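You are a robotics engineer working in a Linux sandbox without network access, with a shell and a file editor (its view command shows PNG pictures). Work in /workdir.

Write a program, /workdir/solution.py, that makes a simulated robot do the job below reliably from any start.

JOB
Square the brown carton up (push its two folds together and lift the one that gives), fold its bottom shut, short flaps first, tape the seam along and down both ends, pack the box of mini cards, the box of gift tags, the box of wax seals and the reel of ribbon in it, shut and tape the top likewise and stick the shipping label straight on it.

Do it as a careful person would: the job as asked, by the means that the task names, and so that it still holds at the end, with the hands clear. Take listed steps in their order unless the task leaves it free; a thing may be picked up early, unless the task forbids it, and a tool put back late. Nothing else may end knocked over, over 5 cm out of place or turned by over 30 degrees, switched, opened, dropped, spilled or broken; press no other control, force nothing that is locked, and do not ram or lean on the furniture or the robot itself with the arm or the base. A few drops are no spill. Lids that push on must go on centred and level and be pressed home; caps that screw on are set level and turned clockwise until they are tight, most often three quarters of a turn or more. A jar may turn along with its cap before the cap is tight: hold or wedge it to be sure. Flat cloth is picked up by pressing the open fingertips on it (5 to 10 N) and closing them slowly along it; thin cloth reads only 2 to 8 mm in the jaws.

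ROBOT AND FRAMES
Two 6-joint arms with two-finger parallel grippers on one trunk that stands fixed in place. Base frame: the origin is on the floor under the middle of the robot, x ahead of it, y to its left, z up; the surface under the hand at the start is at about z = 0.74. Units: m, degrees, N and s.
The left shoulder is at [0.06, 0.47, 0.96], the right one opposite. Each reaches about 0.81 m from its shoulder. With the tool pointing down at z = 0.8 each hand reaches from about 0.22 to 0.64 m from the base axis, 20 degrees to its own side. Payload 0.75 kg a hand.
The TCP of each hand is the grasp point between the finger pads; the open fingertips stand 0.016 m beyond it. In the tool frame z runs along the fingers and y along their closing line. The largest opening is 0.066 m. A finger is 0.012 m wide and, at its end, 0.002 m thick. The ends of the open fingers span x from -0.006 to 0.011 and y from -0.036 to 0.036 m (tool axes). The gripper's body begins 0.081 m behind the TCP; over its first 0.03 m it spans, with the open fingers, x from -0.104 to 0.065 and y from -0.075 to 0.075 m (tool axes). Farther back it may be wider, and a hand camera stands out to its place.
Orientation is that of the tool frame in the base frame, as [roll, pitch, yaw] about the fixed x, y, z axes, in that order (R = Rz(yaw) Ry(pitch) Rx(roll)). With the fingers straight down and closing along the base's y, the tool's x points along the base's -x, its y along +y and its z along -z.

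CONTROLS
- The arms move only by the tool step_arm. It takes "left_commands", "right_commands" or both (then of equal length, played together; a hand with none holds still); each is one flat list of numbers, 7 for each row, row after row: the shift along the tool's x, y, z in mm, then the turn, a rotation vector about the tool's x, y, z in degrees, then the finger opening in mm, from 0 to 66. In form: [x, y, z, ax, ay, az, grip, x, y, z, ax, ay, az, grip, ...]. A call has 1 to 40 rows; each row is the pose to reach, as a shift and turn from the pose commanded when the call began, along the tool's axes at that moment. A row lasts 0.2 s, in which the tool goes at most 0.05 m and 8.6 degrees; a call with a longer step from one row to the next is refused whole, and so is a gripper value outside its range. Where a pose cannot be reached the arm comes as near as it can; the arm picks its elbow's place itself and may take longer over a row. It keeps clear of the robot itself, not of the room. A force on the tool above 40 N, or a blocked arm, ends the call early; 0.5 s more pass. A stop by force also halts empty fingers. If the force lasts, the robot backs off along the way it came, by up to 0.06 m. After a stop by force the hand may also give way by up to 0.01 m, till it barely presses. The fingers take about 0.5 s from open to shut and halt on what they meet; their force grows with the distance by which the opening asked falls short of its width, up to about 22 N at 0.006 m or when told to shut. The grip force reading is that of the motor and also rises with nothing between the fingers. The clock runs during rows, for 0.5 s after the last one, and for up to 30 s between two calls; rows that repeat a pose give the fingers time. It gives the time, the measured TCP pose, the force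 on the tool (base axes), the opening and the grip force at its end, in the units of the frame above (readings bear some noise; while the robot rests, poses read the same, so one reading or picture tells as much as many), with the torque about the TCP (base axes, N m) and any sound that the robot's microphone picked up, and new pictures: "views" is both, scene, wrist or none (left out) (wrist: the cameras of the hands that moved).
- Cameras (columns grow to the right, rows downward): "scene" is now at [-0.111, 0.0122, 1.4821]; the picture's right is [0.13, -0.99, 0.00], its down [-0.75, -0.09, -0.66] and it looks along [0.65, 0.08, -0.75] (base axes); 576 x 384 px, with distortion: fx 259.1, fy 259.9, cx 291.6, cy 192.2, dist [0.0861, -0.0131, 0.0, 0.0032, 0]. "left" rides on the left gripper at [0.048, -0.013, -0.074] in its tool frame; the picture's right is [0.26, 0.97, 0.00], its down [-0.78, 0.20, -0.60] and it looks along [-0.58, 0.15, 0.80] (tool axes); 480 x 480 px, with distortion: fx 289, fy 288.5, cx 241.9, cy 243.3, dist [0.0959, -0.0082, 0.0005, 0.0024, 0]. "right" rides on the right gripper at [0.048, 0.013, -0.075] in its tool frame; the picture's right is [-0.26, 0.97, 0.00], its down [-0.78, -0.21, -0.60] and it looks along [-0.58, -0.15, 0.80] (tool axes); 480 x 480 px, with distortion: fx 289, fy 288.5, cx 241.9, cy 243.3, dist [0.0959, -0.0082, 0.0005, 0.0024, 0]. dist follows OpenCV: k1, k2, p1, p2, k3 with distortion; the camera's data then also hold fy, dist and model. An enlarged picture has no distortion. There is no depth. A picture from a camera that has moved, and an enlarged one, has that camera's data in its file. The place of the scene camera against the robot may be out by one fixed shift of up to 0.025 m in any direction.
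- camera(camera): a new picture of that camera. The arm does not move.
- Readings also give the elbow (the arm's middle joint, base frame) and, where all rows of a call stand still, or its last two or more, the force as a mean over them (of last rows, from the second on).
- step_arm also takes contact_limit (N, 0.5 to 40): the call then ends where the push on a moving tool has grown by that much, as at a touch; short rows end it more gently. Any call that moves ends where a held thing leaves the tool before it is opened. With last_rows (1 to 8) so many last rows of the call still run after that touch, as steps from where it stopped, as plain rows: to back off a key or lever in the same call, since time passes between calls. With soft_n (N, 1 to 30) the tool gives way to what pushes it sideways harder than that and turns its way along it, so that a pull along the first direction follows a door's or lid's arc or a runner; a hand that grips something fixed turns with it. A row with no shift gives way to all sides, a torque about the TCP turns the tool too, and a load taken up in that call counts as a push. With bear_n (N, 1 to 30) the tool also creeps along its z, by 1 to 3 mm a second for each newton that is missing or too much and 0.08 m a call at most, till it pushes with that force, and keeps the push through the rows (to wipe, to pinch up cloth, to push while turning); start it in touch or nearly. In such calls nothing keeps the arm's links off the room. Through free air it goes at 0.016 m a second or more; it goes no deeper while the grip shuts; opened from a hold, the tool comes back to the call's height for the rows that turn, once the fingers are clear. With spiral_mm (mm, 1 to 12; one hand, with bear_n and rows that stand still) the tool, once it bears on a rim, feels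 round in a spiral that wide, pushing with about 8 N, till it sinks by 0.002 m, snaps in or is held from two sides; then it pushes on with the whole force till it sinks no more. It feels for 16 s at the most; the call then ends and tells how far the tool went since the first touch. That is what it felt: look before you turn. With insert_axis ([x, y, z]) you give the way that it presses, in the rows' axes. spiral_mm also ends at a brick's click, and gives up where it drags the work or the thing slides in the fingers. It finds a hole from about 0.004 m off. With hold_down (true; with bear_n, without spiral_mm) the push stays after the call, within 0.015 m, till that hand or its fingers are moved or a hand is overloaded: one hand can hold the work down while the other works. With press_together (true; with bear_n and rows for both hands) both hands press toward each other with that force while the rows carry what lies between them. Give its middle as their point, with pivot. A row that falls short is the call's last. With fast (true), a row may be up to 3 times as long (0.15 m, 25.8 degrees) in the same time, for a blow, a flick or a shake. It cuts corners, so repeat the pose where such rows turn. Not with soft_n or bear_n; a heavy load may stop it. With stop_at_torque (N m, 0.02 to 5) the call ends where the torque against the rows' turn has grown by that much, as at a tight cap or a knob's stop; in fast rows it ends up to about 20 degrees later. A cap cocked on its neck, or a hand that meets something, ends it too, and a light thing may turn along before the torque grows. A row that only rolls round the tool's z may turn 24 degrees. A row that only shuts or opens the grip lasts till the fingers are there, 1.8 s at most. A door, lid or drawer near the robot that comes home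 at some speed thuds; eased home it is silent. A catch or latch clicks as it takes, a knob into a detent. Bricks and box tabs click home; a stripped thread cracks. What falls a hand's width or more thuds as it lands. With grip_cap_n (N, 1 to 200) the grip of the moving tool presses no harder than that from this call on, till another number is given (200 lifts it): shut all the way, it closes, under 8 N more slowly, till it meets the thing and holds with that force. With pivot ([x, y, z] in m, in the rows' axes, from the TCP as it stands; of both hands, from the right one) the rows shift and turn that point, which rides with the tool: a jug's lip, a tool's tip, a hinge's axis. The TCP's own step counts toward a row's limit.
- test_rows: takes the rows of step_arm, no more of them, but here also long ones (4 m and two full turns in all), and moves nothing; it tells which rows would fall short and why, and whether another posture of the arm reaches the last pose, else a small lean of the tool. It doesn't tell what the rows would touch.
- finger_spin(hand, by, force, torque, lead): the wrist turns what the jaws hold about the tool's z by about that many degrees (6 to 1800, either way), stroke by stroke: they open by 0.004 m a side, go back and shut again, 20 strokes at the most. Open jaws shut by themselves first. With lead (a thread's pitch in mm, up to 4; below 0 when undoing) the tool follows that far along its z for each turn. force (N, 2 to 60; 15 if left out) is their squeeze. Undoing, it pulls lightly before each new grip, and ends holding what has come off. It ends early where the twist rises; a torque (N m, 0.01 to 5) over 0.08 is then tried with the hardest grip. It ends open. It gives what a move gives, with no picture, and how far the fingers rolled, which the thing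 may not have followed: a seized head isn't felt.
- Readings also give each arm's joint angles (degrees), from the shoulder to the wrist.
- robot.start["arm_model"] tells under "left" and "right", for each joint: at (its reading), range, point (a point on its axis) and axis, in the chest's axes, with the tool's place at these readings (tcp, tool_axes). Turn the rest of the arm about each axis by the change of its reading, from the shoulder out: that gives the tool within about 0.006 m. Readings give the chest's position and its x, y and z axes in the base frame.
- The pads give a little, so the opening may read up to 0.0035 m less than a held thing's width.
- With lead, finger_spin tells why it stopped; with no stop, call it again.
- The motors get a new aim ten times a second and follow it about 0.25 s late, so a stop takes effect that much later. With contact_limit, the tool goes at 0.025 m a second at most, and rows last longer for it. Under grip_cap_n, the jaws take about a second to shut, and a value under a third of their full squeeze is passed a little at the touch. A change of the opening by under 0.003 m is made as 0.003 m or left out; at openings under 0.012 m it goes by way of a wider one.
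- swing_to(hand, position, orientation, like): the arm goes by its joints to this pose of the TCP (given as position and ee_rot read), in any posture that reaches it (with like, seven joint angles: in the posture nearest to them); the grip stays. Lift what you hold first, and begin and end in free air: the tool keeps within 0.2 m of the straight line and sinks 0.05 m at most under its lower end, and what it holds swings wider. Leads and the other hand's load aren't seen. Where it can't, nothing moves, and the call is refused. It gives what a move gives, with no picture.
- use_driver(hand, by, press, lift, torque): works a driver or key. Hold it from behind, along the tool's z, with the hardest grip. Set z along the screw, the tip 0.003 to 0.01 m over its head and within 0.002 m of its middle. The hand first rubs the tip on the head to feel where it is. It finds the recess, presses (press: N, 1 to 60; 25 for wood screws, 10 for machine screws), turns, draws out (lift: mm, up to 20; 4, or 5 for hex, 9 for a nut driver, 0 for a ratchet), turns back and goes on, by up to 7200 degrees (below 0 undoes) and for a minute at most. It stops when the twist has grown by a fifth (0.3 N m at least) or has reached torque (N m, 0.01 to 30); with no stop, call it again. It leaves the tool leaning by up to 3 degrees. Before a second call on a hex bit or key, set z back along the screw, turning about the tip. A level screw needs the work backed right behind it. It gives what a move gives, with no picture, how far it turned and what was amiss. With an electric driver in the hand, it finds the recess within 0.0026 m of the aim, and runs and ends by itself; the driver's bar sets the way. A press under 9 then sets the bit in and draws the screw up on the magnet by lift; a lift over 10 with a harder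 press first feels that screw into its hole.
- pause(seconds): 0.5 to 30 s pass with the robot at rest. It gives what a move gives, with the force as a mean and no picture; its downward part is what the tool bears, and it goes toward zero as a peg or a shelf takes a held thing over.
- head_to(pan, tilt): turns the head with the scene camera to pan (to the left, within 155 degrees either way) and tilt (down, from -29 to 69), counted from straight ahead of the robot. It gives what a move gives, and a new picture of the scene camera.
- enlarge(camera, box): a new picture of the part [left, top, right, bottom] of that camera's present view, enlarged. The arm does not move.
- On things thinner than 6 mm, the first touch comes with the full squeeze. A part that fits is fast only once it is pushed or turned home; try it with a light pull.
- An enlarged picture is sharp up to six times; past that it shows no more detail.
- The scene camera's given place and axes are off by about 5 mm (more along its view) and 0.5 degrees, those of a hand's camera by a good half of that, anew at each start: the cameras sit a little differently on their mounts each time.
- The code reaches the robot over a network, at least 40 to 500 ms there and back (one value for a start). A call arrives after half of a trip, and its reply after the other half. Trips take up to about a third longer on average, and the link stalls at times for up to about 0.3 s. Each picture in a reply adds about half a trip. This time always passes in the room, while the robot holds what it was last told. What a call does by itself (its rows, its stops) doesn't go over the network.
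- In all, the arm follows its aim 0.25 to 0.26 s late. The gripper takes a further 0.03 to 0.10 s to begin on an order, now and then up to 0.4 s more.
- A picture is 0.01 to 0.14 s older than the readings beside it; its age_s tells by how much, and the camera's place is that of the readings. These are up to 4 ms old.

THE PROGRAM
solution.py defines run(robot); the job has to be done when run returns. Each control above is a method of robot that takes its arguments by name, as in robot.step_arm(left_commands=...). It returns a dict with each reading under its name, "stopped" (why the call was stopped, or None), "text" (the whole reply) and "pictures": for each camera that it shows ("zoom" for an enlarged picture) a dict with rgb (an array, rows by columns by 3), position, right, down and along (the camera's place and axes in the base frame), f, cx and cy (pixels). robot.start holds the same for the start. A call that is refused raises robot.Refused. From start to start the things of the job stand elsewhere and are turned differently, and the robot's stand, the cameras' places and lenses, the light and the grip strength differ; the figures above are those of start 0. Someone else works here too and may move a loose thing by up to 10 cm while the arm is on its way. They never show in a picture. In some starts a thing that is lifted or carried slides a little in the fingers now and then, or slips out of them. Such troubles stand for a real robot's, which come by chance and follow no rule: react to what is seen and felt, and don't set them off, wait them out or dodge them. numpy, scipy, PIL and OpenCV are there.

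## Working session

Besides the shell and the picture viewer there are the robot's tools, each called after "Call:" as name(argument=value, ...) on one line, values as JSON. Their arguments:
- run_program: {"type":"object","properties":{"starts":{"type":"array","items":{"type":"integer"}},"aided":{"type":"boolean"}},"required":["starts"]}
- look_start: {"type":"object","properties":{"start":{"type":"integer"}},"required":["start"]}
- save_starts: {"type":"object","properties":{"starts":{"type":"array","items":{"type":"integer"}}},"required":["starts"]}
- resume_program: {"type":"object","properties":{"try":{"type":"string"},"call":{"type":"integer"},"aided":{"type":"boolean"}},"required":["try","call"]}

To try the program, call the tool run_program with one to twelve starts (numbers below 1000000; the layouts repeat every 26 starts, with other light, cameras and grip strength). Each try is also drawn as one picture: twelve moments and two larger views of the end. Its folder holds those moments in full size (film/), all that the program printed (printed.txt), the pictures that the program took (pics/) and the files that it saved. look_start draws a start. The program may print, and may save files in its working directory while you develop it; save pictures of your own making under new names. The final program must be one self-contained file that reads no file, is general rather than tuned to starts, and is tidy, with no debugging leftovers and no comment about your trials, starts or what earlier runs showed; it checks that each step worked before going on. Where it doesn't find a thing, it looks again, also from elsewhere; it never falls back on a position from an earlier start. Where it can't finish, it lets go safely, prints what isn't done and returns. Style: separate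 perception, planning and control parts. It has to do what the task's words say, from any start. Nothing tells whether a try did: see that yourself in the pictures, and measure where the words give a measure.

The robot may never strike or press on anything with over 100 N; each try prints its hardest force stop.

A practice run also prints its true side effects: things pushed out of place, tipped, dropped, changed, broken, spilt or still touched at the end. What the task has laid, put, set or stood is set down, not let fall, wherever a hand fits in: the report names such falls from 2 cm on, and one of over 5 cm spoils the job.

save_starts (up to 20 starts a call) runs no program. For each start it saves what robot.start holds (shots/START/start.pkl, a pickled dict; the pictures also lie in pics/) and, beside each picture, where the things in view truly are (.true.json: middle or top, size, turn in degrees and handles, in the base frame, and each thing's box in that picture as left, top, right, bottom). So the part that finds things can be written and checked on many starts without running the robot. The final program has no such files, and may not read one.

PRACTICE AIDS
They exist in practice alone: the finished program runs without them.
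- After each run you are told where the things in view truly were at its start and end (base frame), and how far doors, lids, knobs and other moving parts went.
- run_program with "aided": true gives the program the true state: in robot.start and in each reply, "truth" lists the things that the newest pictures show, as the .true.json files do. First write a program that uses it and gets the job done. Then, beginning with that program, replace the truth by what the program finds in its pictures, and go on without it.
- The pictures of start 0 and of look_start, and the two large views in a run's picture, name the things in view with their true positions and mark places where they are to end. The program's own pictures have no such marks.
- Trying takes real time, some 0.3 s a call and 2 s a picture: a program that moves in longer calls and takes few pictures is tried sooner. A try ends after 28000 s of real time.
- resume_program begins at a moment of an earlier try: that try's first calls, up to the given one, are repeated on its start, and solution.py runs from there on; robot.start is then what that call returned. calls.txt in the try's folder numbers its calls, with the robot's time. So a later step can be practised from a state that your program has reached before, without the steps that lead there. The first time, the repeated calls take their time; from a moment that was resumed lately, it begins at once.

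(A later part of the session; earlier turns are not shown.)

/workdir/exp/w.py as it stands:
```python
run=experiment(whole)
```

```bash
cd /workdir; wc -l dev/*.py exp/w.py
```

```text
   200 dev/base.py
    75 dev/camera.py
    48 dev/clear.py
    10 dev/crop.py
   145 dev/dbg.py
    54 dev/dry.py
     8 dev/ed.py
    26 dev/eyes.py
     8 dev/far.py
   251 dev/find.py
    72 dev/geo.py
    23 dev/gunrep.py
   627 dev/job.py
    19 dev/maps.py
    24 dev/mm.py
    15 dev/montage.py
   163 dev/motion.py
   430 dev/plan.py
   108 dev/shapes.py
    48 dev/tidy_test.py
    12 dev/tips.py
    45 dev/tools.py
    16 dev/undef.py
    10 dev/walls.py
   103 dev/world.py
     1 exp/w.py
  2541 total
```

```bash
cd /workdir; cat dev/job.py
```

```text
class Skill:
    """A part of the job."""

    def __init__(self, world):
        self.world, self.rig = world, world.rig

    def persist(self, action, tries=3):
        """Does something; after a trouble, it clears the hands and begins again."""
        for _ in range(tries - 1):
            try:
                return action()
            except Trouble as trouble:  #R except Trouble:
                print(f'#{self.rig.n} TROUBLE', trouble, where())  #D
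                self.rig.withdraw()
        return action()


class Calibrating(Skill):
    def calibrate(self):
        """Learns the errors of joints and cameras from pictures of the flat carton."""
        rig, world = self.rig, self.world
        rig.calibration = Calibration()
        place, view = world.see_flat()
        sights = [('scene', view, None, sight_flat(view, place))]
        for side in SIDES:
            for pose in calibration_poses(side, vec(*place[:2], TABLE)):
                with contextlib.suppress(Refusal):
                    rig.swing(side, pose)
                    rig.call('pause', seconds=0.5)
                    view = world.eyes.hand(side)
                    sights.append((side, view, rig.joints(side), sight_flat(view, place)))
            rig.park(side)
        if norm((world.see_flat()[0] - place) * (1, 1, 0.003)) > 0.003:
            raise Trouble('the flat carton does not lie still')
        _, miss = rig.calibration.fit([sight for sight in sights if sight[3] is not None], place)
        print('calibration', miss, [s[3] is not None for s in sights], rig.calibration.zero, rig.calibration.mount)  #D
        if miss > 0.002:
            raise Trouble('the cameras and arms could not be calibrated')
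        for side in SIDES:
            rig.swing(side, parked(side))

    def run(self):
        self.persist(self.calibrate)


class Handling(Skill):
    """Moves the goods."""

    def take(self, name, side, hold):
        """Tells whether the good was where it had been seen, and is in the hand now."""
        rig, top = self.rig, self.world.goods[name]
        pose = top @ grasp(*hold)
        rig.swing(side, raised(side, backed(pose, 0.07)), pose)
        rig.go({side: backed(pose, 0.07)}, grip=66)
        rig.settle(side)
        score, seen = find_good(self.world.eyes.hand(side), name, near=top.p)
        turn = wrap(yaw_of(seen) - yaw_of(top), 180)
        print(f'#{rig.n} hand', name, side, hold, round(float(score), 2), mm(seen.p - top.p), round(turn, 1))  #D
        if score > 0.3 and norm(seen.p - top.p) < 0.015 and abs(turn) < 10:
            pose = level(*seen.p, yaw_of(top) + turn) @ grasp(*hold)
            rig.go({side: backed(pose, 0.028)}, speed=0.1)
            rig.settle(side)
            rig.go({side: pose}, speed=0.05)
            rig.jaws(side, 0)
            print('   width', rig.width(side))  #D
            if abs(rig.width(side) + 0.002 - GOODS[name][0][1]) > 0.005:
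                rig.jaws(side, 66)
        rig.go({side: [backed(pose, 0.06), raised(side, backed(pose, 0.06))]}, speed=0.12)
        return rig.holds(side)

    def set_down(self, side, pose, height):
        """Lowers what the hand holds from a height to its place, and lets go."""
        rig, over = self.rig, raised(side, pose, height)
        rig.swing(side, raised(side, pose), over, pose)
        rig.go({side: over}, speed=0.1)
        rig.settle(side)
        if not rig.holds(side):
            raise Slipped('what the hand held has left it')
        rig.go({side: pose}, speed=0.06)
        rig.jaws(side, 1000 * rig.width(side) + 9)
        rig.go({side: [backed(pose, 0.03), over, raised(side, pose)]}, speed=0.1)

    def drag(self, ways):
        """Presses the shut fingertips on something and takes it along."""
        rig = self.rig
        for s, way in ways.items():
            rig.swing(s, raised(s, way[0]), *way)
        rig.go({s: way[0].shifted(0.02 * Z) for s, way in ways.items()}, grip=0)
        rig.settle(*ways)
        rig.go({s: [pose.shifted(-0.009 * Z) for pose in way] for s, way in ways.items()}, speed=0.05)
        rig.go({s: [way[-1].shifted(0.03 * Z), raised(s, way[-1])] for s, way in ways.items()}, speed=0.12)

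    def shift(self, name, carton, room):
        """Makes the next move that brings a good out of a room and within easy reach. Tells whether there was one."""
        world = self.world
        errand = Errand(name, world.goods[name], world.obstacles(name) + carton, room, world.bare).plan()
        if errand:
            kind, (side, *move) = errand
            print(f'#{self.rig.n}', kind, name, side, f3((move[1] if kind == 'carry' else move[0][-1]).p))  #D
            if kind == 'drag':
                self.drag({side: move[0]})
            elif self.take(name, side, move[0]):
                self.set_down(side, move[1].shifted(0.001 * Z), 0.81)
            self.rig.park()
        return bool(errand)


class Squaring(Handling):
    def __init__(self, world):
        super().__init__(world)
        self.lifts, self.radius = itertools.cycle((-0.001, -0.0025, 0, -0.0015, 0.001, -0.003)), FACE

    def make_room(self):
        """Moves goods out of the way, and slides the flat carton to where both hands can work on it."""
        world, stuck = self.world, set()
        world.tools = tool_blocks(world.see_gun(), world.see_label())
        for _ in range(16):
            place = world.see_flat()[0]
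            world.see_goods()
            way, in_way = plan_squaring(place, world.goods, world.tools)
            print(f'#{self.rig.n} flat', f3(place), '->', f3(way[-1]), in_way)  #D
            awkward = [name for name, top in world.goods.items() if name not in stuck and not packing_grasp(name, top, [DECK] + world.tools)]
            for name in sorted(in_way, key=lambda name: -world.goods[name].p[1]) + awkward:
                if self.shift(name, [flat_block(place)], working_room(way)):
                    break
                stuck.add(name)
            else:
                if len(way) == 1:
                    world.front, world.corner = front_of(place), 2.0
                    return
                self.drag(plan_slide(way))
        raise Trouble('no room could be made for the carton')

    def reach_folds(self, right, pitch):
        """Sets the left fingertips against the near fold, and the right ones at a pose."""
        rig, front, corner = self.rig, self.world.front, self.world.corner
        rig.swing('left', stop_pose(front, 0.02, 0.12, pitch), *(stop_pose(front, 0, 0, steep) for steep in (pitch, 48, 38)))
        rig.swing('right', right.shifted(0.1 * Z), *(lift_pose(front, angle) for angle in range(0, 151, 15)))
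        self.world.see_lying(corner)
        if norm(self.world.front.p - front.p) > 0.008:
            raise Trouble('the carton does not lie still')
        rig.go({'left': stop_pose(front, 0.004, 0.016, pitch), 'right': right.shifted(0.012 * Z)}, grip=50)
        rig.settle(*SIDES)
        rig.go({'left': stop_pose(front, 0.004, -0.004, pitch), 'right': right}, speed=0.04)
        self.world.front = front

    def lift_fold(self):
        """Pushes the two folds of the flat carton together, and lifts the one that gives."""
        rig, front, lift = self.rig, self.world.front, next(self.lifts)
        self.reach_folds(fold_pose(front, 0, -0.012, lift), 73)
        rig.go({'right': fold_pose(front, 0, -0.003, lift)}, speed=0.04)
        rig.settle('right', within=0.0012)
        rig.show('near', ['right'])  #D
        rig.go({'right': [fold_pose(front, 0, 0.007, lift), fold_pose(front, 0, 0.016, lift + 0.003)]}, speed=0.03)
        rig.show('pushed', ['right'])  #D
        rig.go({'right': [fold_pose(front, *step) for step in ((7, 0.017), (10, 0.024), (15, 0.03))]}, speed=0.04)
        self.world.see_lying(3, 24, 36, 48)
        if self.world.corner < 20:
            raise Trouble('the fold does not rise')

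    def meet_fold(self):
        """Sets the fingertips on the raised fold of a carton that has sprung part of the way back."""
        front, angle = self.world.front, self.world.corner + 1.4 + 400 * next(self.lifts)
        self.reach_folds(lift_pose(front, angle, SHORT + 0.02), 73)
        self.rig.settle('right', within=0.0012)
        self.rig.go({'right': [lift_pose(front, angle, SHORT + 0.002), lift_pose(front, angle + 1.2, SHORT - 0.01)]}, speed=0.03)

    def sweep(self, angles):
        """Takes the fold round through these angles, bearing on it no harder than is needed to keep the carton down."""
        for angle in angles:
            self.rig.go({'right': lift_pose(self.world.front, angle, self.radius)}, speed=0.055)
            print('    sweep', round(angle), mm(self.radius), mm(radius_of(self.world.front, self.rig.pose('right'))), self.rig.force('right'))  #D
            self.radius = max(self.radius + max(0.0004 * (norm(self.rig.force('right')) - 22), -0.003), FACE)

    def raise_walls(self):
        rig, world = self.rig, self.world
        self.radius = max(radius_of(world.front, rig.pose('right')) - 0.005, FACE)
        self.sweep(np.arange(64, world.corner + 3, -8)[::-1])
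        world.see_lying(52, 64)
        if world.corner < 56:
            raise Trouble('the walls do not rise')
        rig.go({'left': stop_pose(world.front, -0.002, 0, 38)})

    def bend_creases(self):
        """Swings the walls past square, and holds them there for so long that they stay square."""
        rig, world, angle = self.rig, self.world, WIDEST + 2
        self.sweep((72, 82, 92))
        world.see_lying(80, 92)
        if world.corner < 83:
            raise Trouble('the walls do not follow the hand')
        self.sweep((102, 112, 122))
        rig.go({'left': [stop_pose(world.front, 0.05, 0.03, 38), stop_pose(world.front, 0.11, 0.15, 38)]})
        world.see_lying(112, 124)
        for _ in range(3):
            self.sweep([angle])
            world.see_lying(124, 135)
            if world.corner > WIDEST - 1:
                break
            angle += min(1 + WIDEST - world.corner, 6)
        rig.call('pause', seconds=5)
        back = [lift_pose(world.front, a, self.radius + 0.008) for a in np.linspace(angle - 5, 70, 7)]
        rig.go({'right': back + [lift_pose(world.front, 45, 0.22), lift_pose(world.front, 45, 0.22).shifted(0.08 * Z)]}, speed=0.12)
        rig.park('right', 'left')
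        world.see_lying(78, 90)

    def square(self):
        world = self.world
        try:
            if world.front is not None:
                world.see_lying()
        except Trouble:
            world.front = None
        if world.front is None or world.corner < 7:
            self.make_room()
            self.lift_fold()
            self.raise_walls()
        elif world.corner < 62:
            self.meet_fold()
            self.raise_walls()
        elif world.corner < 88:
            self.reach_folds(lift_pose(world.front, world.corner - 14), 38)
            self.radius = FACE
        if world.corner < 88:
            self.bend_creases()
        if world.corner < 88:
            raise Trouble('the carton does not stay square')

    def stand_up(self):
        """Takes the squared carton by a flap and stands it upside down on the site."""
        rig, world = self.rig, self.world
        self.square()
        start = lying_carton(*world.front.p[:2], yaw_of(world.front), world.corner).pose
        poses = standing_up(start.shifted(SHORT / 2 * cos(world.corner) * start.R[:, 0]), SITE)
        before, way, after = pinch_ways(poses)
        rig.swing('left', *before, *way)
        rig.go({'left': before[1:]}, grip=45)
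        rig.settle('left')
        rig.go({'left': way[0]}, speed=0.08)
        rig.jaws('left', 0)
        rig.show('pinch', ['left'])  #D
        if not rig.holds('left'):
            raise Trouble('the flap is not between the fingers')
        rig.go({'left': way[1:]}, speed=0.1)
        rig.settle('left')
        rig.go({'left': after[0]}, speed=0.04)
        rig.jaws('left', 30)
        rig.go({'left': after[1:]})
        rig.park('left')
        world.expect_standing(SITE, upright=False)
        world.see_standing(spread=4)

    def run(self):
        self.persist(self.stand_up, 10)


class Placing(Skill):
    """Moves the standing carton."""

    def carry(self, poses, corner):
        """Takes the carton between the hands by its short walls, moves it through these poses and lets go."""
        rig = self.rig
        wide, come, ways, leave = 0.04 - 0.06 * sin(min(*self.world.flaps[1::2], 0)), {}, {}, {}
        for s in SIDES:
            come[s], ways[s], leave[s] = wall_ways(s, poses, corner, wide)
            rig.swing(s, *come[s], *ways[s])
            rig.go({s: come[s][1:]}, grip=66 * (s == 'right'))
        rig.settle(*SIDES)
        rig.go({s: ways[s][0] for s in SIDES}, speed=0.03)
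        if len(poses) > 9:  #D
            for a, b in ((1, 9), (9, 15), (15, 21)):  #D
                rig.go({s: ways[s][a:b] for s in SIDES}, speed=0.07, spin=25); rig.look(poses[b - 1].p, 0.2, 'turning')  #D
            ways = {s: ways[s][20:] for s in SIDES}  #D
        rig.go({s: ways[s][1:-1] for s in SIDES}, speed=0.07, spin=25)
        rig.go({s: ways[s][-1] for s in SIDES}, speed=0.04)
        rig.go({s: leave[s][0] for s in SIDES}, speed=0.04)
        rig.go({s: leave[s][1:] for s in SIDES})
        rig.park()

    def centre(self, site, leeway):
        """Brings the carton to a site, unless it has been seen near enough to it."""
        world = self.world
        for _ in range(3):
            if norm(world.rim.p[:2] - site[:2]) < leeway and abs(yaw_of(world.rim) - site[2]) < 350 * leeway:
                return
            self.carry(moving_over(world.rim, site), world.corner)
            world.rim, leeway = rim_of(site, world.upright), leeway + 0.003
            world.see_standing(spread=4)


class Folding(Placing):
    def push_short_flaps(self):
        """Pushes both short flaps in at once; they spring half of the way back."""
        rig, world = self.rig, self.world
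        world.see_standing()
        self.centre(PACKING_SITE if world.upright else SITE, 0.035)
        rim, start = world.rim, min(world.flaps[1], world.flaps[3], 0)
        for s in SIDES:
            rig.swing(s, short_flap_pose(rim, s, start, 0.14, 0.06), *(short_flap_pose(rim, s, a) for a in (start, 45, 90)))
        rig.go({s: short_flap_pose(rim, s, start, gap=0.025) for s in SIDES}, grip=0)
        rig.settle(*SIDES)
        rig.go({s: [short_flap_pose(rim, s, a) for a in np.linspace(start, 88, 7)] for s in SIDES}, speed=0.05)
        rig.go({s: [short_flap_pose(rim, s, a) for a in (70, 40)] + [short_flap_pose(rim, s, 0, 0.13, 0.05)] for s in SIDES}, speed=0.1)
        rig.park()
        world.see_standing((world.flaps[0], 48, world.flaps[2], 48), world.flaps)
        if min(world.flaps[1], world.flaps[3]) < 25:
            raise Trouble('the short flaps do not fold')

    def crease(self, side):
        """Folds a short flap against its wall between the jaws, so that it stays down."""
        rig, world, flap = self.rig, self.world, SHORT_FLAP[side]
< truncated lines 311-312 >
...pliers_pose(world.rim, side, 0.06)}, grip=46)
        rig.settle(side)
        rig.go({side: pliers_pose(world.rim, side, -0.036)}, speed=0.05)
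        rig.show('pliers', [side])  #D
        for opening in (25, 15, 15, 46):
            rig.jaws(side, opening)
        rig.go({side: pliers_pose(world.rim, side, 0.1)}, speed=0.1)
        rig.park(side)
        world.see_standing(*(np.where(np.arange(4) == flap, angle, world.flaps) for angle in (92, 46)), favour=0.075)
        if world.flaps[flap] < 82:
            raise Trouble('a short flap does not stay down')

    def fold_long_flaps(self):
        """Pushes both long flaps down, and leaves the left hand holding them across the seam."""
        rig, world = self.rig, self.world
        rim = world.rim
        ways = {s: long_flap_way(rim, s, min(world.flaps[LONG_FLAP[s]], 0)) for s in SIDES}
        for s in SIDES:
            rig.swing(s, *ways[s])
        rig.go({s: ways[s][1] for s in SIDES}, grip=0)
        rig.settle(*SIDES)
        rig.go({s: ways[s][2:] for s in SIDES}, speed=0.05)
        world.flaps = vec(45, 92, 45, 92)
        world.see_standing((85, 92, 85, 92), spread=8)
        if norm(world.rim.p - rim.p) > 0.005:
            rim = world.rim
            rig.go({s: [long_flap_pose(rim, s, *step) for step in LONG_FOLD[s][2:]] for s in SIDES}, speed=0.05)
        rig.go({'left': [long_flap_pose(rim, 'left', 0.045, 0.03), long_flap_pose(rim, 'left', 0.03, 0.065)]}, speed=0.1)
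        rig.go({'left': hold_pose(rim, 0.045, 0.018, 0.052)}, grip=66)
        rig.settle('left')
        rig.go({'left': [hold_pose(rim, 0.045, *step) for step in ((0.012, 0.036), (0.002, 0.018), (-0.002, -0.028))]}, speed=0.05)
        rig.go({'right': [long_flap_pose(rim, 'right', 0.04, 0.025), long_flap_pose(rim, 'right', -0.06, 0.1)]}, speed=0.1)
        rig.park('right')
        world.see_standing(SHUT, spread=3)
        if min(world.flaps) < 82:
            raise Trouble('the long flaps do not shut')

    def run(self):
        self.persist(self.push_short_flaps)
        for side in SIDES:
            self.persist(lambda: self.crease(side))


class Taping(Folding):
    def __init__(self, world):
        super().__init__(world)
        self.home, self.grip = None, None

    def pick_gun(self):
        rig, world = self.rig, self.world
        for _ in range(3):
            gun = world.see_gun()
            way = [gun_lifted(gun, rise, 80 - 0.35 * rise) for rise in range(0, 71, 10)]
            rig.swing('right', way[0].shifted(0.15 * Z), *way)
            rig.go({'right': way[0].shifted(0.05 * Z)}, grip=44)
            rig.settle('right')
            if norm(find_gun(world.eyes.close_up(gun.p, 0.2), gun.p)[1] @ ROLL - gun @ ROLL) < 0.005:
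                rig.go({'right': way[0]}, speed=0.05)
                rig.jaws('right', 0)
                if abs(rig.width('right') - 0.022) < 0.004:
                    if self.home is None or norm(gun.p - self.home.p) > 0.03:
                        self.home = gun
                    return rig.go({'right': way[1:] + [way[-1].shifted(0.1 * Z)]}, speed=0.1)
                rig.jaws('right', 44)
            rig.go({'right': way[0].shifted(0.15 * Z)})
            rig.park('right')
        raise Trouble('the tape gun could not be taken')

    def swing_gun(self):
        """Tilts the hand until the gun has swung to the angle that suits taping."""
        pitch = 27
        for _ in range(4):
            self.rig.go({'right': gun_shown(pitch)}, spin=25)
            angle = self.world.see_grip()[1]
            if not 15 < angle < 39:
                break
            pitch -= 43 - angle
        self.rig.go({'right': gun_shown(90 - angle)}, spin=25)
        self.grip, angle = self.world.see_grip()
        if not 33 < angle < 58:
            raise Trouble('the tape gun does not sit well in the hand')

    def put_gun(self):
        """Stands the gun on its nose where that lay, and lets it swing down between the fingers."""
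        rig = self.rig
        for _ in range(3):
            with contextlib.suppress(Stopped):
                if rig.goal('right').p[2] < 1.09:
                    rig.go({'right': raised('right', rig.goal('right'), 1.1)}, speed=0.08)
        rig.go({'right': [gun_shown(pitch) for pitch in (60, 100, 62)]}, spin=30)
        grip, angle = self.world.see_grip()
        top = np.clip(angle + 50, 25, 75)
        way = [gun_lifted(self.home, top * t, 78 + (top - angle - 78) * t, grip @ PINCH) for t in np.linspace(1, 0, 15)]
        rig.go({'right': [way[0].shifted(0.1 * Z), way[0].shifted(0.02 * Z)]}, spin=25)
        rig.settle('right')
        rig.go({'right': [pose.shifted(-0.002 * Z) for pose in way]}, speed=0.08, spin=25)
        rig.jaws('right', 44)
        rig.go({'right': way[-1].shifted(0.12 * Z)}, speed=0.12)
        rig.park('right')

    def roller_to(self, *places, **options):
        self.rig.go({'right': [gun_pose(self.world.rim, *place) @ self.grip for place in places]}, **options)

    def roller(self):
        """Where the roller's axle is read to be, from the middle of the carton's upper face."""
        return self.world.rim.inv() @ (self.rig.pose('right') @ self.grip.inv() @ ROLLER) - CARD * Z

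    def stick_near_end(self):
        """Presses the tape to the near wall, harder each time, until it is heard to come off the roll."""
        rig, square = self.rig, (0, 0, 88.5 - self.world.corner, 0)
        self.roller_to((0, 0.05, 3, -0.11), (-0.15, 0.05, 3, -0.06), (-0.14, 0.015, *square), (-0.13, -0.056, *square))
        rig.settle('right')
        for bend in (8, 12, 16, 20):
            self.roller_to((-0.112, -0.056, *square), (-0.104, -0.056, *square, bend), speed=0.04, spin=12)
            tape_note(self, 'in %d' % bend)  #D
            rig.heard = ''
            self.roller_to((-0.104, -0.03, *square, bend), speed=0.02)
            if 'rip' in rig.heard:
                return self.roller_to((-0.104, -0.012, *square, bend), speed=0.02)
            self.roller_to((-0.12, -0.03, *square), speed=0.04, spin=12)
        raise Trouble('the tape does not stick')

    def tape_along(self):
        """Rolls the tape up over the near edge and along the seam, while the left hand makes way."""
        rig, rim = self.rig, self.world.rim
        for up in (0.008, 0.014, 0.02, 0.026):
            self.roller_to((-0.088, up), speed=0.02, spin=10)
            if self.roller()[2] > 0.015:
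                break
        self.roller_to((-0.088, -0.01, 3, -0.007, 0, -0.5), (-0.05, -0.01, 3, -0.007, 0, -0.5), speed=0.025)
        tape_note(self, 'top')  #D
        rig.go({'left': [hold_pose(rim, 0.045, 0, 0.02), hold_pose(rim, 0.03, 0.06, 0.03, -70), hold_pose(rim, 0, 0.055, 0.02, -75)]}, speed=0.08)
        rig.go({'left': hold_pose(rim, 0, 0.055, -0.03, -75)}, speed=0.05)
        self.roller_to((0.1, -0.01, 3, -0.007, 0, -0.5), speed=0.03)

    def tape_far_end(self):
        """Rolls the tape down the far wall, and tilts the gun until its blade cuts."""
        turn = 92.5 - self.world.corner
        self.roller_to((0.104, -0.008), (0.104, 0.016), speed=0.03)
        self.roller_to((0.11, 0.018, 20), (0.118, 0.018, 45), (0.128, 0.014, 70, 0, turn), (0.126, -0.018, 70, 0, turn), speed=0.04, spin=20)
        self.roller_to((0.094, -0.018, 70, 0, turn), speed=0.025)
        self.roller_to((0.094, -0.036, 70, 0, turn), speed=0.02)
        tape_note(self, 'down')  #D
        self.roller_to((0.1, -0.042, 45, 0, turn), (0.1, -0.048, 28, 0, turn), speed=0.03, spin=18)
        self.roller_to((0.145, -0.048, 25, 0, turn), (0.16, 0.08, 3), speed=0.06, spin=20)

    def seal(self):
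        rig, world = self.rig, self.world
        world.see_standing(world.flaps, SHUT, *((a, 92, b, 92) for a, b in itertools.product((-45, 45), repeat=2)), favour=0.02)
        self.centre(TAPING_SITE, 0.013)
        self.fold_long_flaps()
        self.pick_gun()
        try:
            self.swing_gun()
            self.stick_near_end()
            self.tape_along()
            self.tape_far_end()
        finally:
            if rig.holds('right'):
                self.put_gun()
        rig.go({'left': [rig.goal('left').shifted(0.06 * Z), hold_pose(world.rim, 0, 0.07, 0.08, -75)]})
        rig.park('left')
        world.see_standing(SHUT, (45, 92, 45, 92), spread=3)
        if min(world.flaps) < 85:
            raise Trouble('the tape does not hold the flaps')

    def run(self):
        for _ in range(2):
            self.persist(self.seal, 4)
            if self.world.see_tape() > 0.03:
                return
        raise Flaw('the tape does not run down the far end')


class Turning(Placing):
    def turn_over(self):
        world = self.world
        world.see_standing(SHUT, spread=3)
        self.centre(SITE, 0.035)
        self.carry(turning_over(world.rim), 180 - world.corner)
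        world.expect_standing(PACKING_SITE, upright=True)
        world.see_standing(spread=4)

    def spread_flaps(self, long, angle):
        """Bends two of the top flaps outward, to make room for a hand."""
        rig, world = self.rig, self.world
        world.see_standing()
        self.centre(PACKING_SITE, 0.022)
        ways = {s: [spread_pose(world.rim, s, long, a) for a in np.linspace(0, angle, 8)] for s in SIDES}
        starts = {s: spread_pose(world.rim, s, long, 0, 0.022) for s in SIDES}
        for s in SIDES:
            rig.swing(s, raised(s, ways[s][3], 0.98), starts[s], *ways[s])
        rig.go({s: [starts[s].shifted(0.06 * Z), starts[s].shifted(0.035 * Z)] for s in SIDES}, grip=0)
        rig.settle(*SIDES)
        rig.go({s: [starts[s]] + ways[s] for s in SIDES}, speed=0.05)
        rig.go({s: [ways[s][5], ways[s][3], raised(s, ways[s][3], 0.98)] for s in SIDES}, speed=0.1)
        rig.park()
        world.see_standing((-55 * long, -35) * 2, world.flaps)
        if max(world.flaps[1 - long::2]) > -15:
            raise Trouble('the top flaps do not spread')

    def run(self):
        self.turn_over()
        self.persist(lambda: self.spread_flaps(False, 80))
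        self.persist(lambda: self.spread_flaps(True, 118))


class Packing(Handling, Placing):
    def pack(self, name):
        world = self.world
        for _ in range(6):
            self.rig.park()
            world.see_standing()
            self.centre(PACKING_SITE, 0.035)
            world.see_goods()
            choice = packing_grasp(name, world.goods[name], world.obstacles(name), world.rim)
            if choice is None:
                carton = open_carton_blocks(world.rim)
                if not self.shift(name, carton, carton):
                    raise Trouble('the %s is out of reach' % name)
            elif self.take(name, *choice):
                self.set_down(choice[0], packing_pose(world.rim, name, choice[0], choice[1][1]), 0.9)
                del world.goods[name]
                return self.rig.park()
        raise Trouble('the %s could not be taken' % name)

    def run(self):
        for name in GOODS:
            self.persist(lambda: self.pack(name), 4)
        self.world.see_standing()  #D
        goods_note(self.world)  #D


class Labelling(Placing):
    def dab(self, *places):
        rim = self.world.rim
        self.rig.go({'left': [dab_pose(rim, along, up) for along in places for up in (0.012, -0.009, -0.009, 0.012)]}, speed=0.06)

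    def fetch(self):
        """Draws the label off its feeder by its free end, and brings it over the carton."""
        rig, rim, label = self.rig, self.world.rim, self.world.see_label()
        way = [label_pinch(label, -0.15, 0.13).toward(label_pose(rim, 0.05, 0.12), t) for t in np.linspace(0, 1, 7)]
        rig.swing('right', label_pinch(label, -0.12, 0.12), label_pinch(label, -0.03, 0), *way, label_pose(rim, 0.03, 0))
        rig.go({'right': label_pinch(label, -0.08, 0.012)}, grip=24)
        rig.settle('right')
        rig.go({'right': label_pinch(label, -0.03, -0.003)}, speed=0.05)
        rig.jaws('right', 0)
        rig.go({'right': [label_pinch(label, -0.07, 0.01), label_pinch(label, -0.13, 0.04)]}, speed=0.04)
        rig.go({'right': way + [label_pose(rim, 0.014, 0.07)]}, speed=0.12)
        rig.settle('right')

    def lay(self):
        """Lays the label on the carton, holds it there while the right hand lets go, and dabs it down."""
        rig, rim = self.rig, self.world.rim
        rig.swing('left', dab_pose(rim, -0.07, 0.1), dab_pose(rim, 0.04, 0))
        rig.go({'left': dab_pose(rim, -0.06, 0.03)}, grip=36)
        rig.settle('left')
        rig.go({'right': [label_pose(rim, *step) for step in ((0.014, 0.045), (0.022, 0.032), (0.027, 0.018))]}, speed=0.04)
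        self.dab(-0.04)
        rig.go({'right': label_pose(rim, 0.03, 0.006)}, speed=0.05)
        rig.go({'left': [dab_pose(rim, -0.01, 0.018), dab_pose(rim, -0.01, -0.008)]}, speed=0.05)
        rig.jaws('right', 8)
        rig.go({'right': label_pose(rim, 0.07, 0.01)}, speed=0.03)
        rig.go({'right': label_pose(rim, 0.13, 0.08), 'left': dab_pose(rim, -0.01, 0.018)}, speed=0.1)
        rig.park('right')
        self.dab(*np.linspace(-0.04, 0.04, 5))
        rig.jaws('left', 4)
        self.dab(*np.linspace(0.04, -0.04, 5))
        rig.go({'left': dab_pose(rim, -0.06, 0.1)})
        rig.park()

    def stick(self):
        """Returns by how many degrees the label is askew."""
        world = self.world
        world.see_standing(SHUT, spread=3)
        self.centre(TAPING_SITE, 0.025)
        self.fetch()
        label_note(world, 'hover')  #D
        self.lay()
        world.see_standing(SHUT, spread=3)
        score, label = find_stuck_label(world.eyes.close_up(world.rim.p, 0.14), world.rim)
        print('stuck', score, mm(world.rim.inv() @ label.p), yaw_of(label) - yaw_of(world.rim))  #D
        label_note(world, 'end')  #D
        if score < 0.5:
            raise Trouble('the label is not on the carton')
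        return abs(wrap(yaw_of(label) - yaw_of(world.rim), 180))

    def run(self):
        if self.persist(self.stick) > 8:
            raise Flaw('the label sticks askew')


def stages(world):
    folding, taping = Folding(world), Taping(world)
    return [('getting ready', Calibrating(world)), ('squaring the carton', Squaring(world)),
            ('folding the short bottom flaps', folding), ('shutting and taping the bottom', taping),
            ('turning the carton upright', Turning(world)), ('packing', Packing(world)),
            ('folding the short top flaps', folding), ('shutting and taping the top', taping), ('labelling', Labelling(world))]


def run(robot):
    rig = Rig(robot)
    todo = stages(World(rig))
    while todo:
        name, skill = todo[0]
        try:
            skill.run()
        except Flaw as flaw:
            print('Not well done: %s (%s).' % (name, flaw))
        except Trouble as trouble:
            rig.withdraw()
            print('Stopped, as %s. Not done: %s.' % (trouble, ', '.join(name for name, _ in todo)))
            return
        del todo[0]
```

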